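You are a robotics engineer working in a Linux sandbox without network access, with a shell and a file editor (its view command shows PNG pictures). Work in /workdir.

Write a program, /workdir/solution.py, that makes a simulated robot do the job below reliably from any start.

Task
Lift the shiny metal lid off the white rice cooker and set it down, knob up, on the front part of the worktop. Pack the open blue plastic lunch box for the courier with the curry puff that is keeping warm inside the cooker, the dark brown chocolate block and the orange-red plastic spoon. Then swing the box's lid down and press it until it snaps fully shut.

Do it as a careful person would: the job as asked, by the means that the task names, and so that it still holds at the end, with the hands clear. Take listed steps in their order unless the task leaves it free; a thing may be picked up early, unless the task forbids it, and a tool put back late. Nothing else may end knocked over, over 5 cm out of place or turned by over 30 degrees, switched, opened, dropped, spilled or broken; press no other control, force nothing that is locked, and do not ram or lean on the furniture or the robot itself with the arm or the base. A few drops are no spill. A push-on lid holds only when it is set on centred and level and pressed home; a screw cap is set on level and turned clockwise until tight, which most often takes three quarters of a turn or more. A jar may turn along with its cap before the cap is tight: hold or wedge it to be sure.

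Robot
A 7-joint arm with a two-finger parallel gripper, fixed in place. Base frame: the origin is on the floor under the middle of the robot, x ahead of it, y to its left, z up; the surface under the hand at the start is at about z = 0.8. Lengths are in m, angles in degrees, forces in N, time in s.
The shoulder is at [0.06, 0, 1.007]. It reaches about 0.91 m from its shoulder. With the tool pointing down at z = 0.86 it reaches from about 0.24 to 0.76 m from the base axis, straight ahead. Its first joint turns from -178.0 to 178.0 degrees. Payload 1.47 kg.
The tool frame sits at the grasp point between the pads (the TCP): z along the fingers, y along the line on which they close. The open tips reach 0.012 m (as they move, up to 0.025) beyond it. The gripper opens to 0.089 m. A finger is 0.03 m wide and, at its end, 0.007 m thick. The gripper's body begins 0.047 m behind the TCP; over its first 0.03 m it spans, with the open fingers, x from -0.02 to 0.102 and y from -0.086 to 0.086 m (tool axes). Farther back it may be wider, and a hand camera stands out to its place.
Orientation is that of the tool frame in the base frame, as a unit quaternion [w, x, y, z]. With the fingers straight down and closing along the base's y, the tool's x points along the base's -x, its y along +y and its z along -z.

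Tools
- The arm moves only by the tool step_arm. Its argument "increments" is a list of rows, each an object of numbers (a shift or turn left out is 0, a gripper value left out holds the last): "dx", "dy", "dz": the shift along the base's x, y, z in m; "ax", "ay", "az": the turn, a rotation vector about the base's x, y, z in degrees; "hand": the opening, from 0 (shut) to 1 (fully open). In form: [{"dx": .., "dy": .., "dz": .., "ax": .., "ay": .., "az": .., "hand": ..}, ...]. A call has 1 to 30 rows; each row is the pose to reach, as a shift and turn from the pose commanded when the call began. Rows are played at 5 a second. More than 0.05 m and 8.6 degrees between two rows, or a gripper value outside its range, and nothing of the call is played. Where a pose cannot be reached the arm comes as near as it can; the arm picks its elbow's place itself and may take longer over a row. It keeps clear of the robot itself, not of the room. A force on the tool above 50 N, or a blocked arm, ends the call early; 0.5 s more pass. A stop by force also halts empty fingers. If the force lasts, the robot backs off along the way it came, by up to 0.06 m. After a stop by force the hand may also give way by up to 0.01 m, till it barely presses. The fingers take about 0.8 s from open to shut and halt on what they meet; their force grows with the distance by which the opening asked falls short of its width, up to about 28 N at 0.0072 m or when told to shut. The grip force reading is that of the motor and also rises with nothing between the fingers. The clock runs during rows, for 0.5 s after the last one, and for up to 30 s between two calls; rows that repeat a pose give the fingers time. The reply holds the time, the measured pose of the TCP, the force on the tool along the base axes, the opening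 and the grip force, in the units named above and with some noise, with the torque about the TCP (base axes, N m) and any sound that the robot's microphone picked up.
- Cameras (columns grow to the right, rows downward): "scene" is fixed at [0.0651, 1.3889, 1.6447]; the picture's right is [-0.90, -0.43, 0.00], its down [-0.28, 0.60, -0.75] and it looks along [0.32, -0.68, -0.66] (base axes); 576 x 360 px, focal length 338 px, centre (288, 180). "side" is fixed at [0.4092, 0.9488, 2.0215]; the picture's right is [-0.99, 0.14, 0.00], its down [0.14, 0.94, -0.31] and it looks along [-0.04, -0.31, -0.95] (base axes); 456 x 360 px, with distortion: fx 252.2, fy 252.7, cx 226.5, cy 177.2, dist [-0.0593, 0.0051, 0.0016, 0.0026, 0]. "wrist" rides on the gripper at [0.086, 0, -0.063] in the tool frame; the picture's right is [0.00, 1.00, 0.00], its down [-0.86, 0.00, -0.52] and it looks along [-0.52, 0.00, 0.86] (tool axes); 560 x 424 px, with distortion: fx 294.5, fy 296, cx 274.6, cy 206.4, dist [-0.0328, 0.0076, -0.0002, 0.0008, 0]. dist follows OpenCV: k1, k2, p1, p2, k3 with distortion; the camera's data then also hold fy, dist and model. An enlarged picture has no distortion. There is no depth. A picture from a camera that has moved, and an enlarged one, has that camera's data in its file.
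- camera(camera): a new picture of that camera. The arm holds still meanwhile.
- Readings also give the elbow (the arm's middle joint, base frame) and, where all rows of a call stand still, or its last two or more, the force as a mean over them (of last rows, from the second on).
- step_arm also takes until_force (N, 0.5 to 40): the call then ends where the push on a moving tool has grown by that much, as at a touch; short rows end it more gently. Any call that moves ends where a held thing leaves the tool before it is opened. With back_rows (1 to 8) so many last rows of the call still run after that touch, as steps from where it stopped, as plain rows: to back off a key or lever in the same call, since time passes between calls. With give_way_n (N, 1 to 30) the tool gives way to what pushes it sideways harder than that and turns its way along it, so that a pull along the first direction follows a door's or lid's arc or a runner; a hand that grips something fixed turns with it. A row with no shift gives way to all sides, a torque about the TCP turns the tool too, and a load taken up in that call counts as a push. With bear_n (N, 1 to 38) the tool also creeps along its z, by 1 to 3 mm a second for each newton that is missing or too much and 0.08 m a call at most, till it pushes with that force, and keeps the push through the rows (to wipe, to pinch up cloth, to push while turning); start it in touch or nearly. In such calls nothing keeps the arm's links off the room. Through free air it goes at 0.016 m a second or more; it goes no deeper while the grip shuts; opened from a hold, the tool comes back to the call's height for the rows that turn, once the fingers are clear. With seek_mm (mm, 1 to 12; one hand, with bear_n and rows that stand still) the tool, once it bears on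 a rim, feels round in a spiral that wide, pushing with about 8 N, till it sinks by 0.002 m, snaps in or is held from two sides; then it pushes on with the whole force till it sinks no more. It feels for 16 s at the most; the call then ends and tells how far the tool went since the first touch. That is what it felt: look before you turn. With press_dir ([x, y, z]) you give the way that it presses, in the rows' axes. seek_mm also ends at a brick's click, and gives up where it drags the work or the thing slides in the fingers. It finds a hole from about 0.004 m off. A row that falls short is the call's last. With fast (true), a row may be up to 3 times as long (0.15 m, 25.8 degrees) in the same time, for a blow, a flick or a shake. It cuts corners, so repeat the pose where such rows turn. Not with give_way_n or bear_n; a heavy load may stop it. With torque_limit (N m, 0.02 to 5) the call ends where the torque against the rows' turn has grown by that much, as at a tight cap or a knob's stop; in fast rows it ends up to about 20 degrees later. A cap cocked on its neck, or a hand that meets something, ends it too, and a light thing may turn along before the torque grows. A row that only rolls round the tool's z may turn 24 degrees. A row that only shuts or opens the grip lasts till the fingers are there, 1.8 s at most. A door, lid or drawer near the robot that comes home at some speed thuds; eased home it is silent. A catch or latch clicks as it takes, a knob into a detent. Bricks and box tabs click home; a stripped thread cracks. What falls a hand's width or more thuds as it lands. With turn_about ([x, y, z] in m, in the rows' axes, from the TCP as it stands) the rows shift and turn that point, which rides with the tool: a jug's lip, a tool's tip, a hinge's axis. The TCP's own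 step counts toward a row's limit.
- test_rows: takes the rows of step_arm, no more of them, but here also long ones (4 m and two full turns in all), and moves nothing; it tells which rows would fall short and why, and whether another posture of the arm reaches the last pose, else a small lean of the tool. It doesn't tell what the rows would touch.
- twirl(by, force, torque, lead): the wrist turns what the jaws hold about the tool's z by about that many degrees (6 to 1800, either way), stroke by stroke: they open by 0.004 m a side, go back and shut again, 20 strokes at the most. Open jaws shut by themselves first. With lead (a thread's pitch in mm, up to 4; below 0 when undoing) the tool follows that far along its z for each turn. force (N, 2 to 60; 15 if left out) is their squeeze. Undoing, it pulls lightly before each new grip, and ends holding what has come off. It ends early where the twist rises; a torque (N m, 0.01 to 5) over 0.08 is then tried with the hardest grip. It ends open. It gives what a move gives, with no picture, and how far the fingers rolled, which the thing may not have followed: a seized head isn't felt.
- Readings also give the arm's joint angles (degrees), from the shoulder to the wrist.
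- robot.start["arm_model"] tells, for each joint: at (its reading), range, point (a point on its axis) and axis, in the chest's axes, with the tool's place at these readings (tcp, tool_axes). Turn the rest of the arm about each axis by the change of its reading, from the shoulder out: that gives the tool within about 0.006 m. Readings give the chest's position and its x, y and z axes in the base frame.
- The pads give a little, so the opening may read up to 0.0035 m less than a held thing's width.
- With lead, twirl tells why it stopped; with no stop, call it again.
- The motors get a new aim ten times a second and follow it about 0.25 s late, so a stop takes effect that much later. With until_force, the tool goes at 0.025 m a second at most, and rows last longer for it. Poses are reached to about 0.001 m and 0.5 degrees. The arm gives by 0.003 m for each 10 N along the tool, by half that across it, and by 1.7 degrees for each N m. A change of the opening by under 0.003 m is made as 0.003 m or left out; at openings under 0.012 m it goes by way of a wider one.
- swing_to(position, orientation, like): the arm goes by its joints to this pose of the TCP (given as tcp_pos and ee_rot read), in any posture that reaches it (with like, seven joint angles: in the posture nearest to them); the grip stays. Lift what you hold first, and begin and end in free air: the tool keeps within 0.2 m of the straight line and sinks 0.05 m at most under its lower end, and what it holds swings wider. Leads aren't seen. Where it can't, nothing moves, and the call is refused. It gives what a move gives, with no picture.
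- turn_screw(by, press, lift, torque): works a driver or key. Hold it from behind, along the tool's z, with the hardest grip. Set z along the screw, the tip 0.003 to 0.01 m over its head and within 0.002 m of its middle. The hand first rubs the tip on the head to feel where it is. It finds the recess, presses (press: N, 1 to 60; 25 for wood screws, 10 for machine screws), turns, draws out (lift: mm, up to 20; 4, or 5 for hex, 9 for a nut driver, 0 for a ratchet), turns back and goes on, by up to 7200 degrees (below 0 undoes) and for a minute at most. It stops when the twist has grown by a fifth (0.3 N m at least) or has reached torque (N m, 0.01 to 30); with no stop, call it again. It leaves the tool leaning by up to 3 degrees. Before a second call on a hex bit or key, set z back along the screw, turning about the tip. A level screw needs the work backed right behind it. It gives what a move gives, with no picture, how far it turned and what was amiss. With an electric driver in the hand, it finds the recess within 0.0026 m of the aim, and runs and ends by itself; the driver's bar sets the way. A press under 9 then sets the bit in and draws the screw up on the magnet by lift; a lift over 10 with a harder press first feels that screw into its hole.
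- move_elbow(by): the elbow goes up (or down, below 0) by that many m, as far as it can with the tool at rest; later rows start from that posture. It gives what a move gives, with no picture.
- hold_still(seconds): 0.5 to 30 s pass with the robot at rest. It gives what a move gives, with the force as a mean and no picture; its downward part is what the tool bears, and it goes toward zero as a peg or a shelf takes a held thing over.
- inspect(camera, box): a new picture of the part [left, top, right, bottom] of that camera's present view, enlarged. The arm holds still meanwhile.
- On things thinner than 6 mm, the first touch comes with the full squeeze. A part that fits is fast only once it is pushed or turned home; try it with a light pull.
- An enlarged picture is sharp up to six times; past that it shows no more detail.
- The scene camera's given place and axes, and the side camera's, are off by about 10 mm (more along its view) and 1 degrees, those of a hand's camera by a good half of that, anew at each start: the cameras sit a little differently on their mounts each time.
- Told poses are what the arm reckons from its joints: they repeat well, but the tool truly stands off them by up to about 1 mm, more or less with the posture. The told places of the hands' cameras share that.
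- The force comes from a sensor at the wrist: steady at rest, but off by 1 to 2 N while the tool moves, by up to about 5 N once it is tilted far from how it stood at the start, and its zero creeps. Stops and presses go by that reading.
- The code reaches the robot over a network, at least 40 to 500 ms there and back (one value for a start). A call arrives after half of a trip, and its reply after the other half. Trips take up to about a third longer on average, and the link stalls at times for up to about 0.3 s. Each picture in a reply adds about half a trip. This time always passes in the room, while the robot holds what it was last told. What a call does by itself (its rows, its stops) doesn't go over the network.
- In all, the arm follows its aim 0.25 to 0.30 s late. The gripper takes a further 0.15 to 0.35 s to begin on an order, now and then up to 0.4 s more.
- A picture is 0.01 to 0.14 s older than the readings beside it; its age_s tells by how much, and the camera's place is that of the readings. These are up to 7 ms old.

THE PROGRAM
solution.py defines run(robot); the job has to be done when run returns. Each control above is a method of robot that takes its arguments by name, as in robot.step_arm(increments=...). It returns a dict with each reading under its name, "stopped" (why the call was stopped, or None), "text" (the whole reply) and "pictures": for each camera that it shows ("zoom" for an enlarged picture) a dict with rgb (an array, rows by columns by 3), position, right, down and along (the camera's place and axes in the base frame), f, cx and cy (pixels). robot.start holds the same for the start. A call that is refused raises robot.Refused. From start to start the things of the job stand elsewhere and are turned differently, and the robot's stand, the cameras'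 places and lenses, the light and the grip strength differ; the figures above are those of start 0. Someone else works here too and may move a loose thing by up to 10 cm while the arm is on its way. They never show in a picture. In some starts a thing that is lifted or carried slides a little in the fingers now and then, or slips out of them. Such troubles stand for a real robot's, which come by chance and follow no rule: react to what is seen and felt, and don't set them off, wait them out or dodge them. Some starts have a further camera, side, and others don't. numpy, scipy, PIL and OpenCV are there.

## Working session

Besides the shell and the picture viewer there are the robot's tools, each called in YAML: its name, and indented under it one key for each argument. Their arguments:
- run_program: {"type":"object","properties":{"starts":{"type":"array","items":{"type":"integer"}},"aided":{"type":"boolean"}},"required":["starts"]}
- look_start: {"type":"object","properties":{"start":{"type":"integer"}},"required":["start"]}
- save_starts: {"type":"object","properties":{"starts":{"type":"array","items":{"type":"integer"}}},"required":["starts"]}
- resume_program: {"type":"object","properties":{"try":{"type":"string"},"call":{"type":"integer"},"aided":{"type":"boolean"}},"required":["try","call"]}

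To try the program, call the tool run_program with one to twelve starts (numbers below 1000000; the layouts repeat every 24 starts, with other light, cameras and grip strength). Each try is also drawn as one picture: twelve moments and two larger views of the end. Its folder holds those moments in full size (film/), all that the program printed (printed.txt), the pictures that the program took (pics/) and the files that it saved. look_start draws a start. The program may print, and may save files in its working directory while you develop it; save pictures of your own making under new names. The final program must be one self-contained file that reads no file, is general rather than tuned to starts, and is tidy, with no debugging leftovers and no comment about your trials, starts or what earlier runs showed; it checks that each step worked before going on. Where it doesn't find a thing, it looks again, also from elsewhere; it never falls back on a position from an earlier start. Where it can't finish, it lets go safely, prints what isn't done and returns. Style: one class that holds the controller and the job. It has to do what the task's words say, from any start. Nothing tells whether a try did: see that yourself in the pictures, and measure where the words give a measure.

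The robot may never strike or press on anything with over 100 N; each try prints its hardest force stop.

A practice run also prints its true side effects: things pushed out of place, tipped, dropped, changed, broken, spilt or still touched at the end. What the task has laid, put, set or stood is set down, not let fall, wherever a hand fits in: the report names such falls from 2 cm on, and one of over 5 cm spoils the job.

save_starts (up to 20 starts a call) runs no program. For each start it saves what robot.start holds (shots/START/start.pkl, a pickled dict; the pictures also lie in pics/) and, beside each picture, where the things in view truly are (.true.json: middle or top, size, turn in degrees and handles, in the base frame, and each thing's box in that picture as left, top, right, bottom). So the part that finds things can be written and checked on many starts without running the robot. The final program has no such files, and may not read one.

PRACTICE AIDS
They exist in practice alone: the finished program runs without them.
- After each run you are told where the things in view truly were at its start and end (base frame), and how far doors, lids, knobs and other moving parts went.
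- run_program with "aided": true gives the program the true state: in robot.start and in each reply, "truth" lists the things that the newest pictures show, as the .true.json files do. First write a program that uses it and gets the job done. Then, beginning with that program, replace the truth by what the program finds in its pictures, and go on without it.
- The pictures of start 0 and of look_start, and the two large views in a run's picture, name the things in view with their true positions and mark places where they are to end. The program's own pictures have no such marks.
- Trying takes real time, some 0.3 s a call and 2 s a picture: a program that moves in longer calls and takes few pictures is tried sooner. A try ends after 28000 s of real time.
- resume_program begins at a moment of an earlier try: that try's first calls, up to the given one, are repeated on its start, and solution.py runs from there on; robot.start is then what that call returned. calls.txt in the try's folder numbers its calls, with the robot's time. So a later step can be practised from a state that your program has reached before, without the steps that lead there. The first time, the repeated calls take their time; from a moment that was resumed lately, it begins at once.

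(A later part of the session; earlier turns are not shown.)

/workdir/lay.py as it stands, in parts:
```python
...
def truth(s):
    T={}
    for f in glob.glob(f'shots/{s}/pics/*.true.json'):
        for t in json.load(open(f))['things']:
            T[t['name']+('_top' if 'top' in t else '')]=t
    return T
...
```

```bash
cd /workdir; cat base.py; cat t_kin.py; cat lay.py; cat mont.py; cat pk.py; cat tab.py; ls shots/0 shots/0/pics; cat shots/0/pics/*wrist*.true.json
```

```text
import numpy as np, cv2, pickle, time
from scipy.spatial.transform import Rotation as Rot
def tool(yaw, tilt=0, bearing=0):
    """x of tool at azimuth yaw; z tilted outward along bearing"""
    a=np.radians(yaw); x=np.array([np.cos(a),np.sin(a),0]); z=np.array([0,0,-1.]); R=np.c_[x,np.cross(z,x),z]
    b=np.radians(bearing); ax=np.array([np.sin(b),-np.cos(b),0])
    return Rot.from_rotvec(ax*np.radians(tilt)).as_matrix()@R
class B:
    def __init__(s,robot):
        s.r=robot; s.last=robot.start if 'tcp_pos' in robot.start else robot.hold_still(seconds=.5); s.p=np.array(s.last['tcp_pos']); q=s.last['ee_rot']; s.R=Rot.from_quat(q[1:]+q[:1]).as_matrix(); s.n=0
    def log(s,r,tag=''):
        s.last=r
        print(tag,{k:r.get(k) for k in ('clock','tcp_pos','ee_rot','force','ft_torque','grip_width','grasp_force','joint angles','stopped')}, [l for l in r['text'].split('\n') if ':' not in l or l.split(':')[0] not in ('clock','tcp_pos','ee_rot','force','ft_torque','grip_width','grasp_force','joint angles','elbow','chest position','chest axes')], list(r.get('pictures',{})))
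    def move(s,p=None,R=None,hand=None,step=0.035,ang=7,tag='',hold=0,**kw):
        p=s.p if p is None else np.array(p,float); R=s.R if R is None else R
        rv=Rot.from_matrix(R@s.R.T).as_rotvec(degrees=True)
        n=int(max(1,np.ceil(np.linalg.norm(p-s.p)/step),np.ceil(np.linalg.norm(rv)/ang)))
        rows=[]
        for i in list(range(1,n+1))+[n]*hold:
            d=(p-s.p)*i/n; w=rv*i/n
            row=dict(dx=d[0],dy=d[1],dz=d[2],ax=w[0],ay=w[1],az=w[2])
            if hand is not None: row['hand']=hand
            rows.append({k:float(v) for k,v in row.items()})
        r=s.r.step_arm(increments=rows,**kw); s.log(r,tag)
        if r['stopped']:
            s.p=np.array(r['tcp_pos']); q=r['ee_rot']; s.R=Rot.from_quat(q[1:]+q[:1]).as_matrix()
        else: s.p,s.R=p,R
        return r
    def pic(s,cam,name):
        r=s.r.camera(camera=cam); pickle.dump(r,open(name+'.pkl','wb')); return r
    def zoom(s,cam,box,name):
        r=s.r.inspect(camera=cam,box=[int(b) for b in box]); pickle.dump(r,open(name+'.pkl','wb')); return r
    def zoom_at(s,cam,P,half,name):
        c=s.r.camera(camera=cam)['pictures'][cam]; d=np.array(P)-c['position']; z=d@c['along']
        u=c['cx']+c['f']*(d@c['right'])/z; v=c['cy']+c['f']*(d@c['down'])/z; h=half*c['f']/z
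        H,W=c['rgb'].shape[:2]
        return s.zoom(cam,[max(0,u-h*1.3),max(0,v-h),min(W,u+h*1.3),min(H,v+h)],name)
def find(r,name,key=None):
    for t in r['truth']:
        if t['name']==name and (key is None or key in t): return t
exec(open('src/a_geo.py').read())
import pickle,re,ast
st=pickle.load(open('shots/0/start.pkl','rb'))
m=st['arm_model'];P=np.array(m['point']);A=np.array(m['axis'])
S=P[1]+st['chest position'];up=norm(P[3]-P[1]);fo=norm(P[5]-P[3]);bend=np.arccos(unit(P[5]-P[3])@A[4]);L=(np.array(m['tcp'])-P[5])@A[6];off=norm(np.array(m['tcp'])-P[5]-L*A[6])
print(S,up,fo,bend/DEG,L,off,len(hand_points(.05)))
def posture(p,R):
    z=R[...,2];f=unit(flat(p-S))
    for _ in range(8):
        u=unit(f-dot(f,z)[...,None]*z);W=p-L*z-off*u-S;d=norm(W)
        el=np.arcsin(W[...,2]/d)-np.arccos(np.clip((d*d+fo*fo-up*up)/(2*d*fo),-1,1))-bend
        f=unit(flat(W))*np.cos(el)[...,None]+UP*np.sin(el)[...,None]
    return d,np.arccos(dot(f,z))/DEG,np.arctan2(-dot(u,R[...,1]),dot(u,R[...,0]))/DEG
for r in ('004','008','010'):
  for l in open(f'runs/{r}_start0/printed.txt').readlines()[::4]:
    k=re.search(r"'tcp_pos': (\[.*?\]), 'ee_rot': (\[.*?\]).*'joint angles': (\[.*?\])",l)
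    if k:
        p,q,j=map(ast.literal_eval,k.groups());print(np.round(posture(np.array(p),Rotation.from_quat(q[1:]+q[:1]).as_matrix()),3),j)
import json,pickle,glob,numpy as np,cv2
from mont import mont
def truth(s):
    T={}
    for f in glob.glob(f'shots/{s}/pics/*.true.json'):
        for t in json.load(open(f))['things']:
            T[t['name']+('_top' if 'top' in t else '')]=t
    return T
def R2(a):
    a=np.radians(a);return np.array([[np.cos(a),-np.sin(a)],[np.sin(a),np.cos(a)]])
if __name__=='__main__':
  ims=[]
  for s in range(24):
    T=truth(s); w=T['worktop_top']; a=w['yaw']-180; c=np.array(w['top'][:2])
    k=lambda p:R2(-a)@(np.array(p[:2])-c)+[0.4,0.63]
    im=np.full((330,420,3),255,np.uint8)
    P=lambda p:tuple(np.int32([ (1.15-p[1])*300,(0.95-p[0])*300]))
    def rect(cc,sz,yaw,col):
        pts=[P(cc+R2(yaw)@(np.array(u)*sz[:2]/2)) for u in [(1,1),(1,-1),(-1,-1),(-1,1)]]
        cv2.polylines(im,[np.array(pts)],True,col,1)
    rect(np.array([.4,.63]),np.array([.32,1.1]),0,(0,200,0))
    b=T['lunch box_top'];rect(k(b['top']),np.array([.21,.138]),b['yaw']-a,(255,0,0))
    l=T['lunch box lid'];rect(k(l['centre']),np.array([.21,.06]),b['yaw']-a,(255,150,0))
    for n,col in(('chocolate block',(0,50,100)),('soup spoon',(0,0,255))):
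        t=T[n];rect(k(t['centre']),np.array(t['size']),t['yaw']-a,col)
    cv2.circle(im,P(k(T['rice cooker lid']['centre'])),30,(0,0,0))
    rect(np.array([.735,.49]),np.array([.092,.154]),0,(0,255,0))
    cv2.circle(im,P([.547,.05]),8,(0,0,0))
    cv2.circle(im,P(k([.06,0])),15,(100,100,100),-1)
    cv2.circle(im,P(k([.06,0])),int(.7*300),(200,200,200),1)
    print(s,a,np.round(k([.06,0]),3),'cooker r',round(np.linalg.norm(np.array(T['rice cooker lid']['centre'][:2])-[.06,0]),3),'box',np.round(k(b['top']),3),(b['yaw']-a)%360,'r',[round(np.linalg.norm(np.array(p[:2])-[.06,0]),2) for p in (b['top'],T['chocolate block']['centre'],T['soup spoon']['centre'])])
    ims.append(im)
  cv2.imwrite('v/a.png',mont(ims,4,list(range(24))))
import sys,cv2,numpy as np
def mont(ims,cols,labels=None,scale=1):
    h=max(i.shape[0] for i in ims);w=max(i.shape[1] for i in ims)
    rows=(len(ims)+cols-1)//cols
    M=np.zeros((rows*h,cols*w,3),np.uint8)
    for k,i in enumerate(ims):
        i=i.copy()
        if labels: cv2.putText(i,str(labels[k]),(4,18),0,0.6,(0,0,255),2)
        M[k//cols*h:k//cols*h+i.shape[0],k%cols*w:k%cols*w+i.shape[1]]=i
    return cv2.resize(M,None,fx=scale,fy=scale,interpolation=cv2.INTER_AREA if scale<1 else cv2.INTER_CUBIC)
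if __name__=='__main__':
    out=sys.argv[1];cols=int(sys.argv[2]);sc=float(sys.argv[3]);fs=sys.argv[4:]
    cv2.imwrite(out,mont([cv2.imread(f) for f in fs],cols,[f[-28:] for f in fs],sc))
import sys,pickle,cv2
from mont import mont
d=sys.argv[1];names=sys.argv[3:]
ims=[list(pickle.load(open(f'{d}/{n}.pkl','rb'))['pictures'].values())[0]['rgb'][...,::-1] for n in names]
cv2.imwrite('v/a.png',mont(ims,int(sys.argv[2]),names))
import json,pickle,glob,numpy as np
for s in range(40):
    st=pickle.load(open(f'shots/{s}/start.pkl','rb'))
    T={}
    for f in glob.glob(f'shots/{s}/pics/*.true.json'):
        for t in json.load(open(f))['things']:
            T[t['name']+('_top' if 'top' in t else '')]=t
    print('---',s,list(st['pictures']),st['tcp_pos'],st['ee_rot'],st['chest position'],st['joint angles'], np.round(st['pictures']['scene']['position'],2))
    for k in sorted(T):
        t=T[k]
        if k in('mixer whisk','cook lever','rice cooker pot'):continue
        print('   ',k,t.get('centre',t.get('top')),t.get('size',''),t.get('yaw',''),t.get('now',''),t.get('pivot',''))
shots/0:
pics
start.pkl

shots/0/pics:
000_scene.json
000_scene.png
000_scene.true.json
000_side.json
000_side.png
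000_side.true.json
000_wrist.json
000_wrist.png
000_wrist.true.json
{"time_s": 0.0, "things": [{"name": "rice cooker lid", "centre": [0.69, 0.295, 0.982], "size": [0.202, 0.202, 0.056], "yaw": -135.0, "tilt": 0, "foot_top_z": [0.954, 1.01], "box": [123, 327, 270, 418]}, {"name": "worktop", "top": [0.4, 0.63, 0.8], "size": [0.32, 1.1], "yaw": 180.0}, {"name": "lunch box", "top": [0.315, 0.314, 0.804], "size": [0.182, 0.11], "yaw": -126.0}, {"name": "chocolate block", "centre": [0.273, 0.489, 0.81], "size": [0.045, 0.032, 0.02], "yaw": -83.0, "tilt": 0, "foot_top_z": [0.8, 0.82], "box": [331, 8, 375, 46]}, {"name": "soup spoon", "centre": [0.311, 0.701, 0.803], "size": [0.13, 0.036, 0.007], "yaw": -48.0, "tilt": 0, "foot_top_z": [0.8, 0.807], "box": [469, 26, 568, 109]}, {"name": "lunch box lid", "centre": [0.405, 0.248, 0.91], "handles": [[0.407, 0.247, 0.981]], "moves": "turns", "axis": [0.59, 0.81, 0.0], "pivot": [0.372, 0.272, 0.844], "now": 105.0, "shut_open": [0.0, 105.0], "box": [-17, 73, 235, 258]}, {"name": "lunch box", "centre": [0.315, 0.314, 0.821], "size": [0.21, 0.138, 0.043], "yaw": -126.0, "tilt": 0, "foot_top_z": [0.8, 0.843], "box": [86, -17, 299, 163]}, {"name": "cook lever", "centre": [0.598, 0.387, 0.871], "handles": [[0.596, 0.389, 0.876]], "moves": "turns", "axis": [-0.71, -0.71, 0.0], "pivot": [0.63, 0.355, 0.87], "now": -0.0, "shut_open": [0.0, 16.0], "box": [251, 269, 277, 291]}, {"name": "canister lid", "centre": [0.735, 0.49, 1.045], "size": [0.092, 0.154, 0.009], "yaw": 180.0, "tilt": 0, "foot_top_z": [1.04, 1.049]}, {"name": "mixer whisk", "centre": [0.547, 0.05, 1.078], "moves": "turns", "axis": [0.79, 0.0, 0.62], "pivot": [0.631, 0.05, 1.143], "now": -0.0, "shut_open": [0.0, 360.0]}, {"name": "rice cooker pot", "centre": [0.69, 0.295, 0.899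], "size": [0.188, 0.188, 0.122], "yaw": -135.0, "tilt": 0, "foot_top_z": [0.838, 0.96], "box": [122, 320, 272, 392]}, {"name": "rice cooker", "centre": [0.687, 0.298, 0.875], "size": [0.256, 0.225, 0.15], "yaw": -135.0, "tilt": 0, "foot_top_z": [0.8, 0.95], "box": [132, 255, 275, 388]}]}
```

View /workdir/start0/pics/000_scene.png

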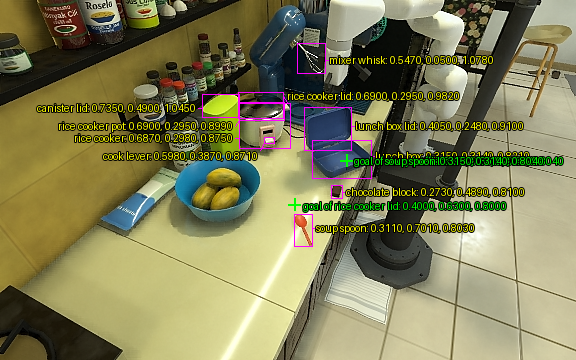

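```bash
cd /workdir; python3 lay.py; cp v/a.png v/lay.png; python3 mont.py v/b.png 3 1 shots/{1,2,3,4,5,6,7,8,9,10,11,12}/pics/000_scene.png; python3 mont.py v/c.png 4 0.8 shots/{1,2,3,4,5,6,7,8,9,10,11,12}/pics/000_wrist.png
```

```text
0 0.0 [0.06 0.  ] cooker r 0.696 box [0.315 0.314] 234.0 r [np.float64(0.4), np.float64(0.53), np.float64(0.74)]
1 -315.0 [-0.007  0.457] cooker r 0.716 box [0.317 0.172] 143.0 r [np.float64(0.43), np.float64(0.35), np.float64(0.43)]
2 0.0 [0.06 0.  ] cooker r 0.696 box [0.328 0.328] 264.0 r [np.float64(0.42), np.float64(0.67), np.float64(0.61)]
3 -45.0 [0.042 0.093] cooker r 0.679 box [0.361 0.12 ] 331.0 r [np.float64(0.32), np.float64(0.64), np.float64(0.4)]
4 0.0 [0.06 0.05] cooker r 0.676 box [0.369 0.301] 158.0 r [np.float64(0.4), np.float64(0.68), np.float64(0.62)]
5 0.0 [0.01 0.05] cooker r 0.723 box [0.317 0.27 ] 226.0 r [np.float64(0.38), np.float64(0.5), np.float64(0.63)]
6 0.0 [0.06 0.45] cooker r 0.649 box [0.368 0.171] 289.0 r [np.float64(0.42), np.float64(0.32), np.float64(0.35)]
7 0.0 [0.01 0.05] cooker r 0.723 box [0.338 0.228] 276.0 r [np.float64(0.37), np.float64(0.56), np.float64(0.69)]
8 0.0 [0.06 0.1 ] cooker r 0.659 box [0.368 0.202] 7.0 r [np.float64(0.32), np.float64(0.52), np.float64(0.67)]
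9 0.0 [0.06 0.05] cooker r 0.676 box [0.306 0.291] 87.0 r [np.float64(0.34), np.float64(0.68), np.float64(0.67)]
10 0.0 [0.01 0.05] cooker r 0.723 box [0.352 0.223] 238.0 r [np.float64(0.38), np.float64(0.52), np.float64(0.69)]
11 0.0 [0.06 0.  ] cooker r 0.696 box [0.283 0.117] 276.0 r [np.float64(0.25), np.float64(0.72), np.float64(0.68)]
12 0.0 [0.06 0.05] cooker r 0.676 box [0.352 0.435] 113.0 r [np.float64(0.48), np.float64(0.6), np.float64(0.72)]
13 0.0 [0.06 0.  ] cooker r 0.696 box [0.284 0.119] 277.0 r [np.float64(0.25), np.float64(0.52), np.float64(0.43)]
14 -45.0 [-0.007  0.093] cooker r 0.726 box [0.281 0.207] 268.0 r [np.float64(0.31), np.float64(0.51), np.float64(0.48)]
15 0.0 [0.06 0.  ] cooker r 0.696 box [0.3   0.306] 251.0 r [np.float64(0.39), np.float64(0.58), np.float64(0.77)]
16 0.0 [0.01 0.05] cooker r 0.723 box [0.374 0.37 ] 163.0 r [np.float64(0.48), np.float64(0.64), np.float64(0.57)]
17 -45.0 [-0.008  0.042] cooker r 0.742 box [0.306 0.375] 302.0 r [np.float64(0.46), np.float64(0.65), np.float64(0.68)]
18 0.0 [0.06 0.05] cooker r 0.676 box [0.288 0.382] 102.0 r [np.float64(0.4), np.float64(0.74), np.float64(0.69)]
19 0.0 [0.06 0.1 ] cooker r 0.659 box [0.339 0.287] 198.0 r [np.float64(0.34), np.float64(0.63), np.float64(0.42)]
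20 0.0 [0.01 0.05] cooker r 0.723 box [0.332 0.109] 37.0 r [np.float64(0.33), np.float64(0.67), np.float64(0.56)]
21 0.0 [0.06 0.  ] cooker r 0.696 box [0.381 0.148] 282.0 r [np.float64(0.35), np.float64(0.61), np.float64(0.75)]
22 0.0 [0.06 0.  ] cooker r 0.696 box [0.352 0.248] 115.0 r [np.float64(0.38), np.float64(0.48), np.float64(0.75)]
23 0.0 [0.01 0.  ] cooker r 0.741 box [0.369 0.146] 187.0 r [np.float64(0.39), np.float64(0.67), np.float64(0.75)]
```

View /workdir/v/lay.png

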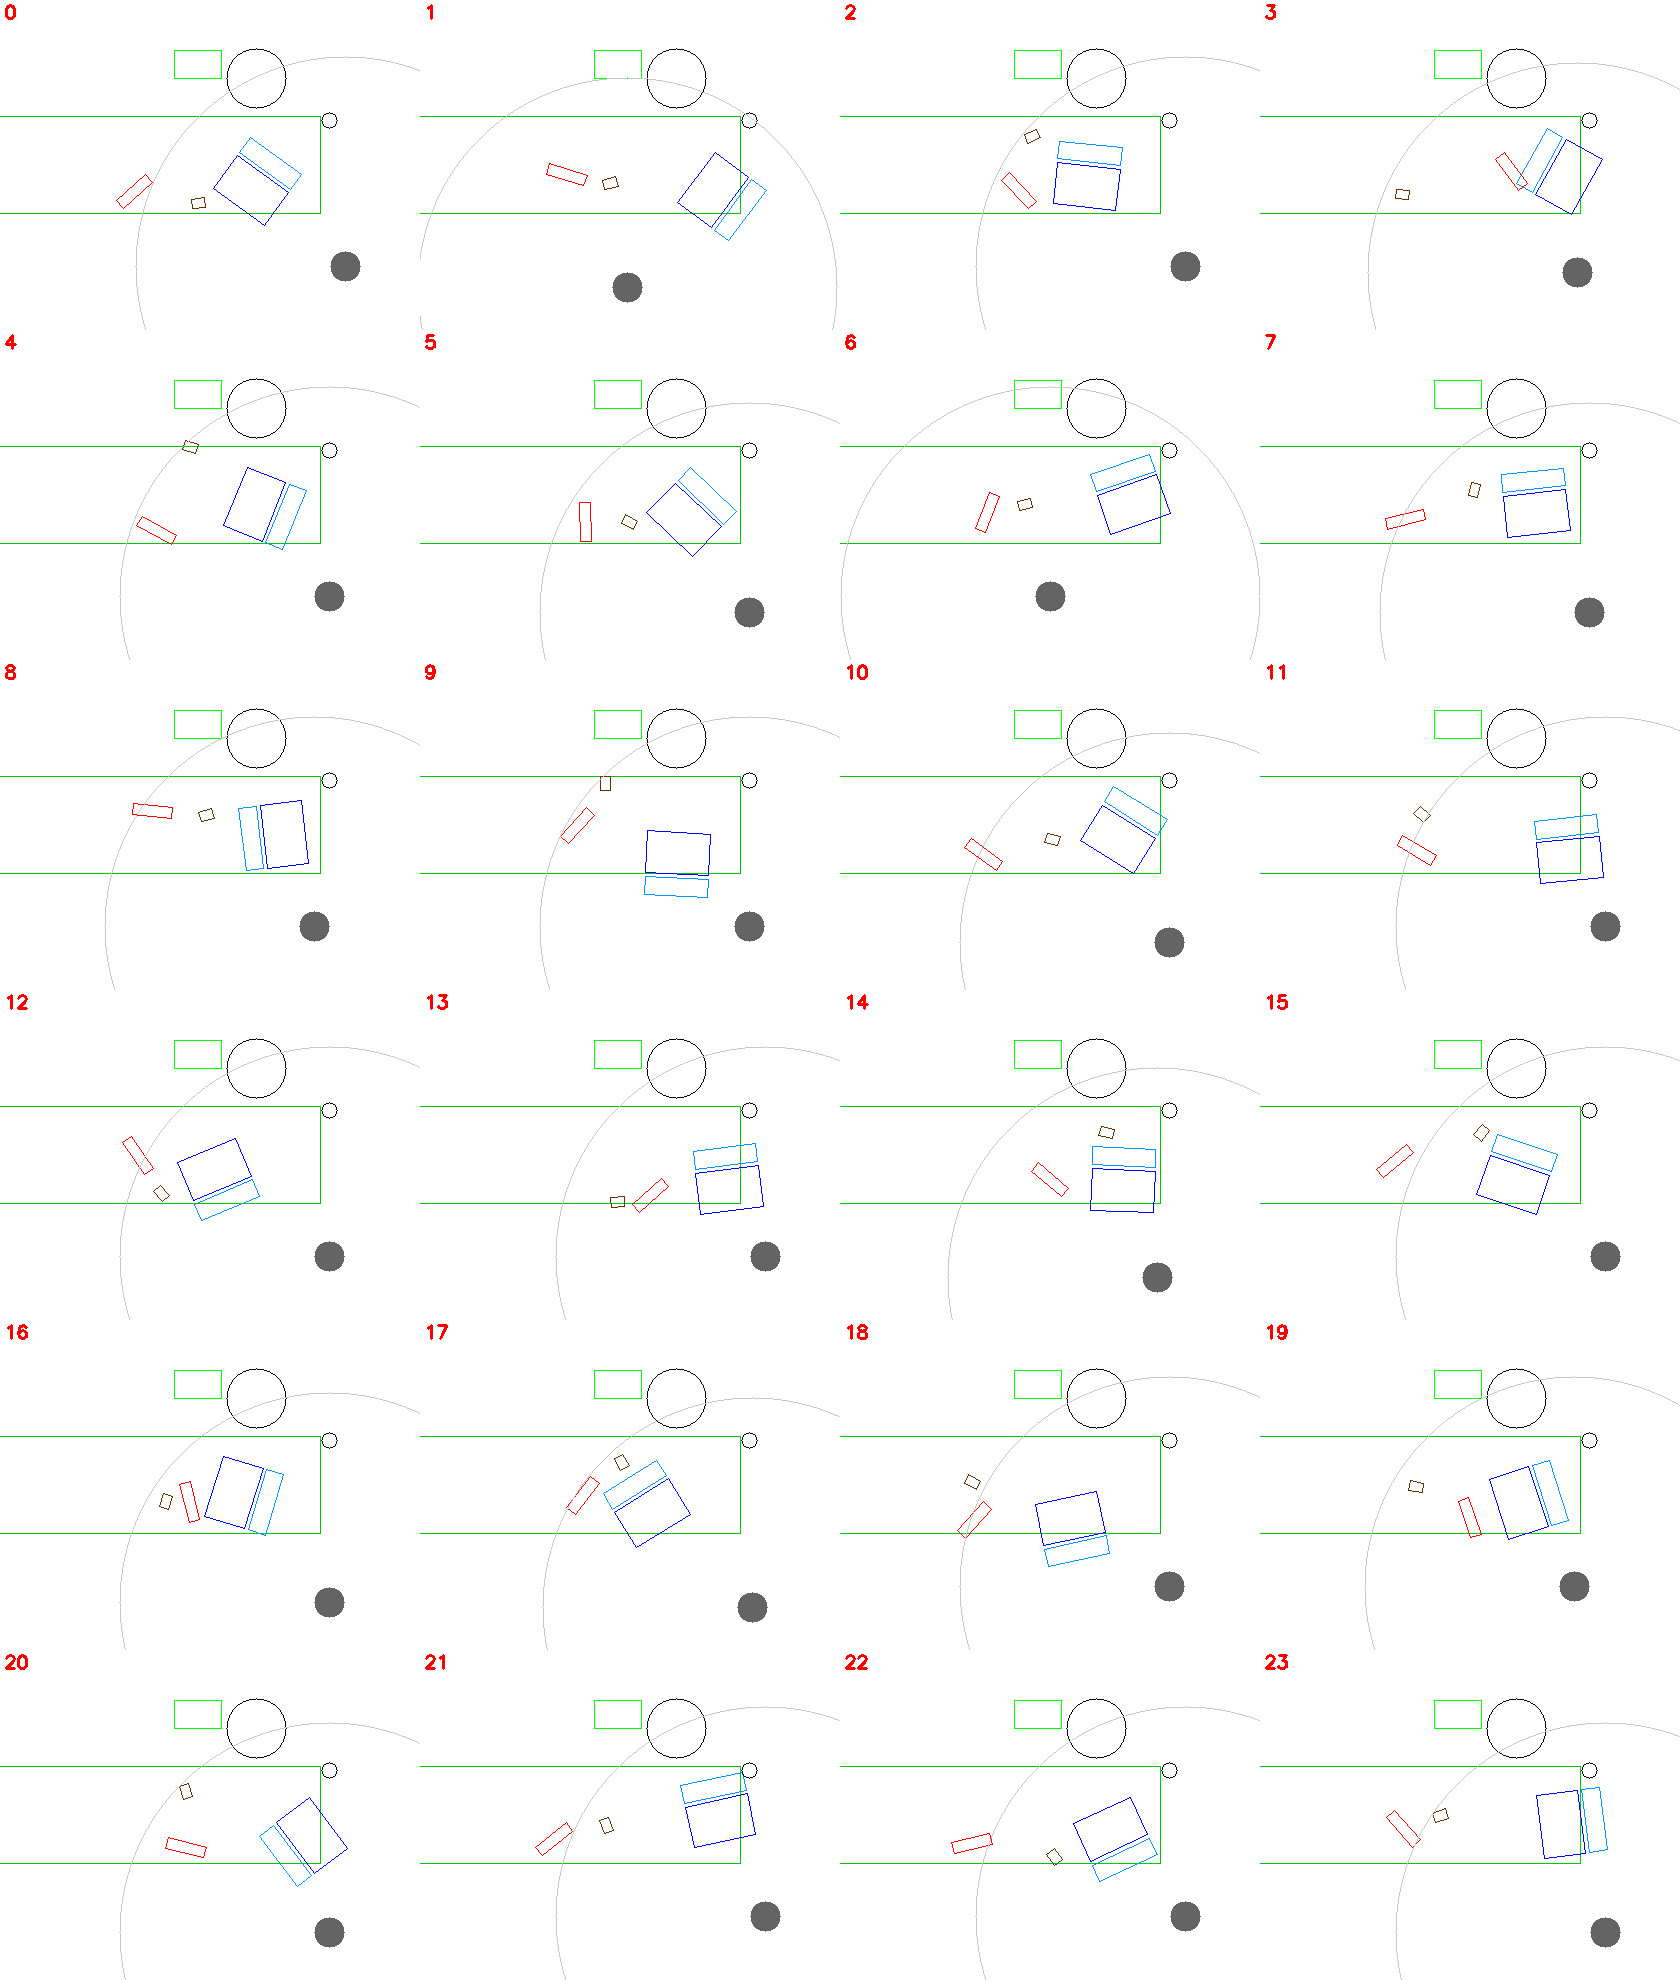

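View /workdir/v/b.png

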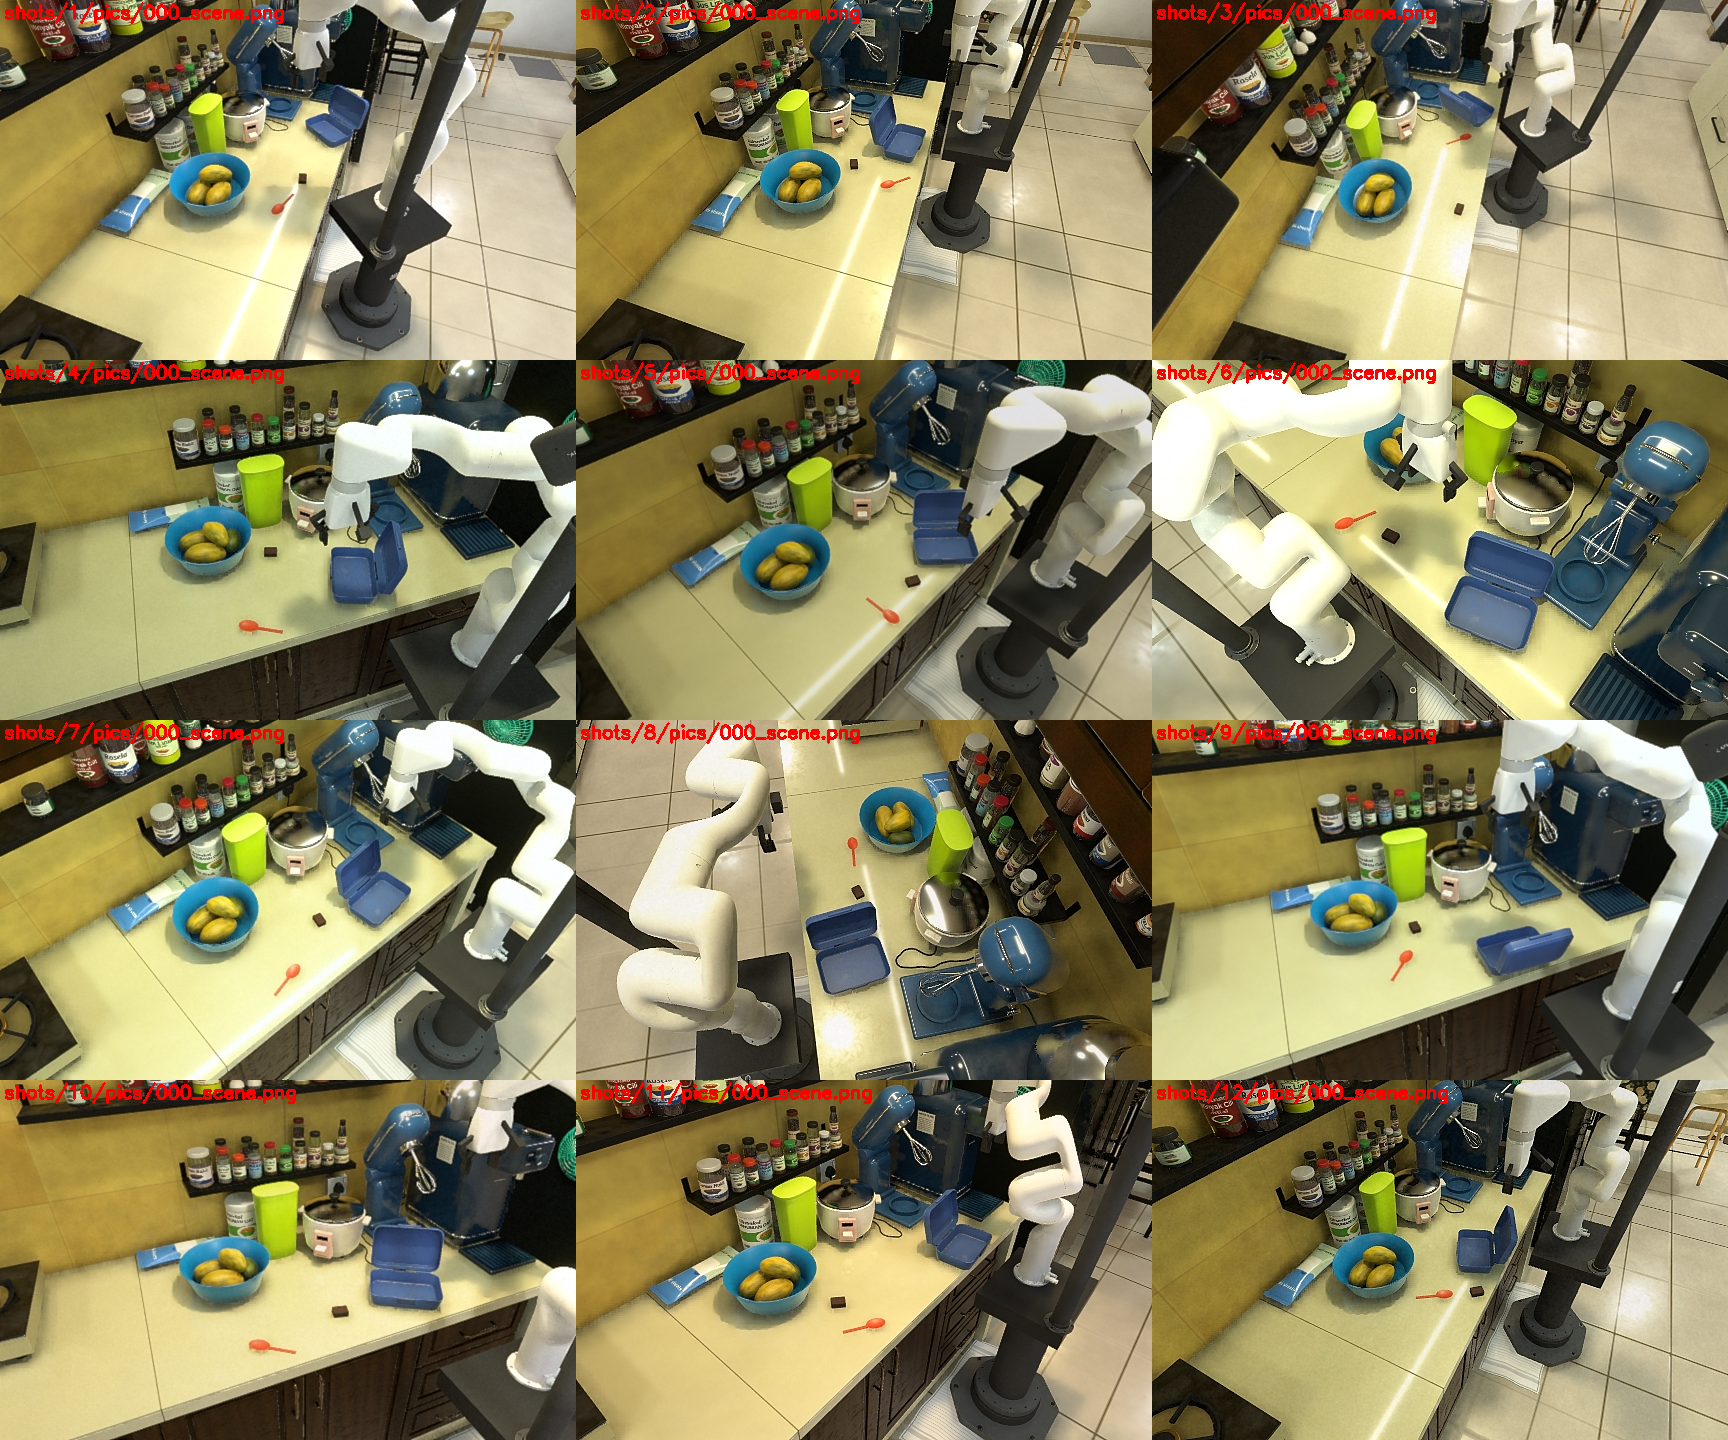

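View /workdir/v/c.png

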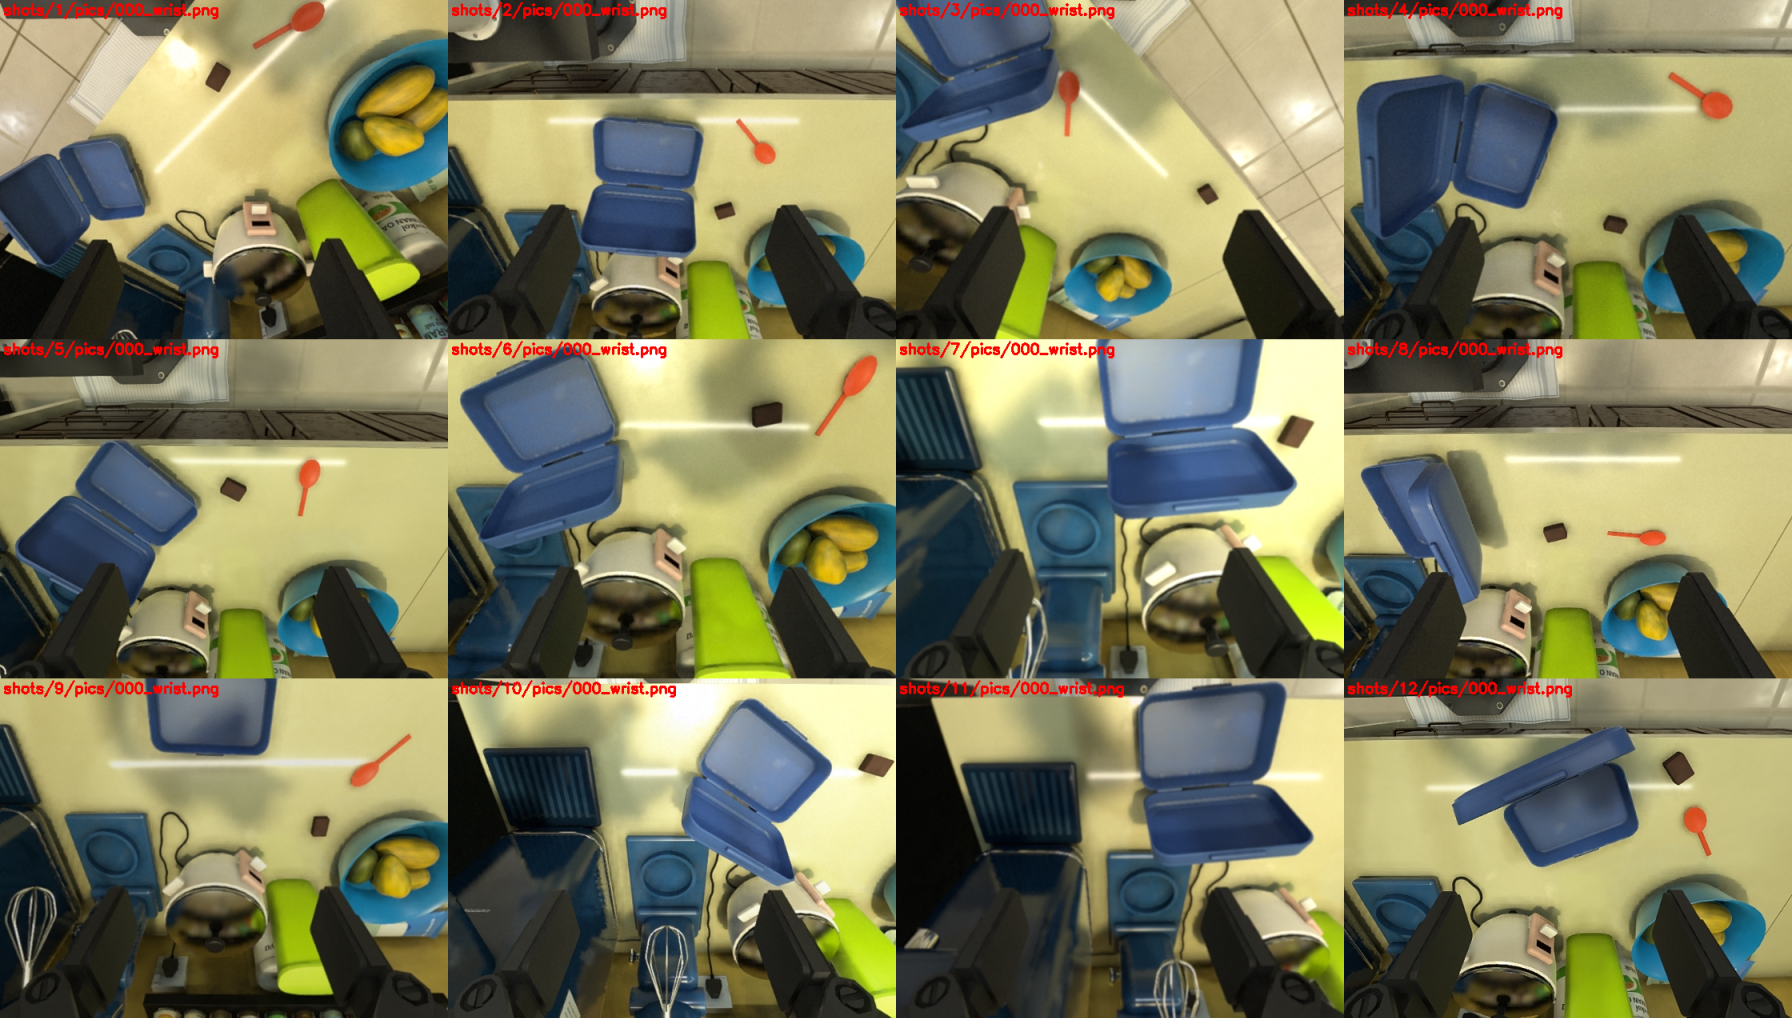

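```bash
cd /workdir; df -h . | tail -1; ls runs; ls runs/004_start0 runs/004_start0/pics | head -50; cat runs/004_start0/calls.txt | head -8 | cut -c1-200; f=$(ls runs/004_start0/pics/*wrist.json | tail -1); cat $f; python3 -c "
import pickle
s=pickle.load(open('shots/10/start.pkl','rb'))
print(s.keys()); print({k:v for k,v in s['pictures']['wrist'].items() if k!='rgb'}); print(s['arm_model'])
import numpy as np
from lay import truth
for i in range(24):
    s=pickle.load(open(f'shots/{i}/start.pkl','rb'));T=truth(i)
    b=lambda p:int(np.degrees(np.arctan2(p[1],p[0]-.06)))
    print(i,b(s['tcp_pos']),round(np.hypot(s['tcp_pos'][0]-.06,s['tcp_pos'][1]),2),s['tcp_pos'][2],[b(T[k]['centre']) for k in ('lunch box','rice cooker lid','chocolate block','soup spoon')],s['joint angles'])
"
```

```text
/dev/vda        252G  1.6G   80G   2% /
003_start0
004_start0
005_start0
006_start0
007_start0
008_start0
009_start0
010_start0
011_start0
012_start0
runs/004_start0:
calls.txt
film
film.png
pics
printed.txt
solution.py
w1.pkl
w2.pkl
w3.pkl
w4.pkl
w5.pkl
w5z.pkl
z1.pkl
z2.pkl
z3.pkl
z4.pkl

runs/004_start0/pics:
000_scene.json
000_scene.png
000_side.json
000_side.png
000_wrist.json
000_wrist.png
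003_wrist.json
003_wrist.png
004_zoom.json
004_zoom.png
008_wrist.json
008_wrist.png
009_zoom.json
009_zoom.png
015_wrist.json
015_wrist.png
018_zoom.json
018_zoom.png
024_wrist.json
024_wrist.png
026_wrist.json
026_wrist.png
027_zoom.json
027_zoom.png
028_zoom.json
028_zoom.png
1 3.0 s step_arm
2 4.8 s step_arm
3 4.8 s camera
4 5.0 s inspect
5 7.0 s step_arm
6 8.8 s step_arm
7 8.8 s camera
8 9.0 s inspect
{"position": [0.5655, 0.274, 1.107], "right": [-0.1782, 0.984, -0.0042], "down": [0.7409, 0.137, 0.6574], "along": [0.6475, 0.1141, -0.7535], "f": 294.5, "cx": 274.6, "cy": 206.4, "fy": 296.0, "dist": [-0.0328, 0.0076, -0.0002, 0.0008, 0], "model": "radial", "age_s": 0.041}dict_keys(['stopped', 'text', 'clock', 'tcp_pos', 'ee_rot', 'force', 'ft_torque', 'grip_width', 'grasp_force', 'joint angles', 'elbow', 'chest position', 'chest axes', 'pictures', 'arm_model'])
{'position': array([0.3054, 0.0021, 1.2535]), 'right': array([1.5e-03, 1.0e+00, 2.0e-04]), 'down': array([ 0.8562, -0.0014,  0.5167]), 'along': array([ 5.167e-01, -6.000e-04, -8.562e-01]), 'f': 294.5, 'cx': 274.6, 'cy': 206.4, 'fy': 296.0, 'dist': array([-0.0328,  0.0076, -0.0002,  0.0008,  0.    ]), 'model': 'radial', 'age_s': 0.029}
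{'at': [78.1, -41.79, -42.06, 99.98, -28.59, 110.99, -146.89], 'range': [[-175.0, 175.0], [-116.0, 118.0], [-175.0, 175.0], [-3.0, 181.0], [-175.0, 175.0], [-95.0, 178.0], [-175.0, 175.0]], 'point': [[0.06, 0.0, 0.0], [0.06, 0.0, 0.0], [0.0197, -0.191, 0.2185], [0.0601, -0.1699, 0.2444], [0.3278, -0.0394, 0.4306], [0.3278, -0.0394, 0.4306], [0.3914, 0.0021, 0.3336]], 'axis': [[0.0, 0.0, 1.0], [-0.9785, 0.2062, 0.0], [-0.1374, -0.652, 0.7456], [-0.6234, 0.6419, 0.4464], [0.7819, 0.5104, 0.358], [-0.5464, 0.8375, -0.0005], [0.0001, -0.0006, -1.0]], 'slides': [False, False, False, False, False, False, False], 'tcp': [0.3915, 0.002, 0.1838], 'tool_axes': [[-1.0, -0.0002, -0.0001], [-0.0002, 1.0, -0.0006], [0.0001, -0.0006, -1.0]]}
0 53 0.5 1.1379 [50, 25, 66, 70] [53.5, 5.6, 0.0, 82.0, 0.0, 92.3, -126.5]Traceback (most recent call last):
  File "<string>", line 10, in <module>
    print(i,b(s['tcp_pos']),round(np.hypot(s['tcp_pos'][0]-.06,s['tcp_pos'][1]),2),s['tcp_pos'][2],[b(T[k]['centre']) for k in ('lunch box','rice cooker lid','chocolate block','soup spoon')],s['joint angles'])
                                                                                                      ~^^^
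KeyError: 'lunch box'
```

```bash
cd /workdir; python3 -c "
import pickle
import numpy as np
from lay import truth
for i in range(24):
    s=pickle.load(open(f'shots/{i}/start.pkl','rb'));T=truth(i)
    b=lambda p:int(np.degrees(np.arctan2(p[1],p[0]-.06)))
    print(i,b(s['tcp_pos']),round(np.hypot(s['tcp_pos'][0]-.06,s['tcp_pos'][1]),2),round(s['tcp_pos'][2],2),[b(T[k].get('centre',T[k].get('top'))) for k in ('lunch box_top','rice cooker lid','chocolate block','soup spoon')],[int(j) for j in s['joint angles']])
"; grep -h -o "'blue basin'[^}]*}" -r runs/*/printed.txt | head -2; grep -l "blue basin" shots/*/pics/*.true.json | head -2
```

```text
0 53 0.5 1.14 [50, 25, 66, 70] [53, 5, 0, 82, 0, 92, -126]
1 53 0.35 1.22 [3, 31, 54, 73] [53, -16, 0, 91, 0, 105, -126]
2 71 0.39 1.19 [50, 25, 49, 65] [71, -12, 0, 93, 0, 98, -108]
3 2 0.33 1.19 [-40, -27, 20, -11] [79, -41, -42, 100, -28, 110, -145]
4 59 0.42 1.12 [39, 21, 42, 68] [59, -11, 0, 104, 0, 87, -120]
5 65 0.42 1.16 [35, 19, 53, 61] [64, -8, 1, 94, 0, 94, -114]
6 -13 0.33 1.16 [-42, -13, 15, 36] [-83, -41, 41, 108, 26, 103, 136]
7 13 0.4 1.13 [28, 19, 43, 63] [95, -34, -56, 102, -28, 97, -139]
8 68 0.41 1.16 [18, 17, 44, 54] [68, -10, 0, 96, 0, 94, -111]
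9 38 0.41 1.22 [44, 21, 45, 59] [38, -5, 0, 80, 0, 104, -140]
10 0 0.33 1.19 [26, 19, 48, 64] [78, -41, -42, 100, -28, 111, -146]
11 -5 0.26 1.15 [27, 25, 58, 67] [-85, -60, 33, 116, 31, 115, 127]
12 61 0.42 1.14 [52, 21, 69, 62] [61, -9, 0, 98, 0, 91, -118]
13 0 0.33 1.15 [27, 25, 69, 61] [-78, -47, 43, 109, 31, 106, 144]
14 -37 0.44 1.13 [-23, -28, -25, 2] [-35, -6, -2, 97, 0, 89, 142]
15 -2 0.33 1.22 [51, 25, 44, 65] [-98, -49, 42, 92, 37, 122, 134]
16 62 0.49 1.14 [41, 19, 58, 54] [62, 5, 0, 81, 0, 92, -117]
17 -27 0.39 1.2 [1, -25, -2, 11] [-40, -12, 10, 91, 2, 101, 150]
18 24 0.34 1.12 [55, 21, 62, 71] [66, -31, -29, 115, -14, 92, -139]
19 22 0.26 1.18 [33, 17, 57, 56] [65, -41, -22, 112, -15, 106, -136]
20 -19 0.33 1.14 [10, 19, 45, 59] [-30, -26, 7, 112, 3, 93, 156]
21 -7 0.32 1.2 [24, 25, 59, 69] [-83, -41, 40, 99, 27, 112, 139]
22 -2 0.33 1.22 [40, 25, 65, 70] [-98, -48, 42, 91, 37, 122, 135]
23 25 0.27 1.2 [22, 23, 54, 62] [62, -37, -19, 107, -12, 108, -137]
shots/30/pics/000_scene.true.json
shots/30/pics/000_side.true.json
```

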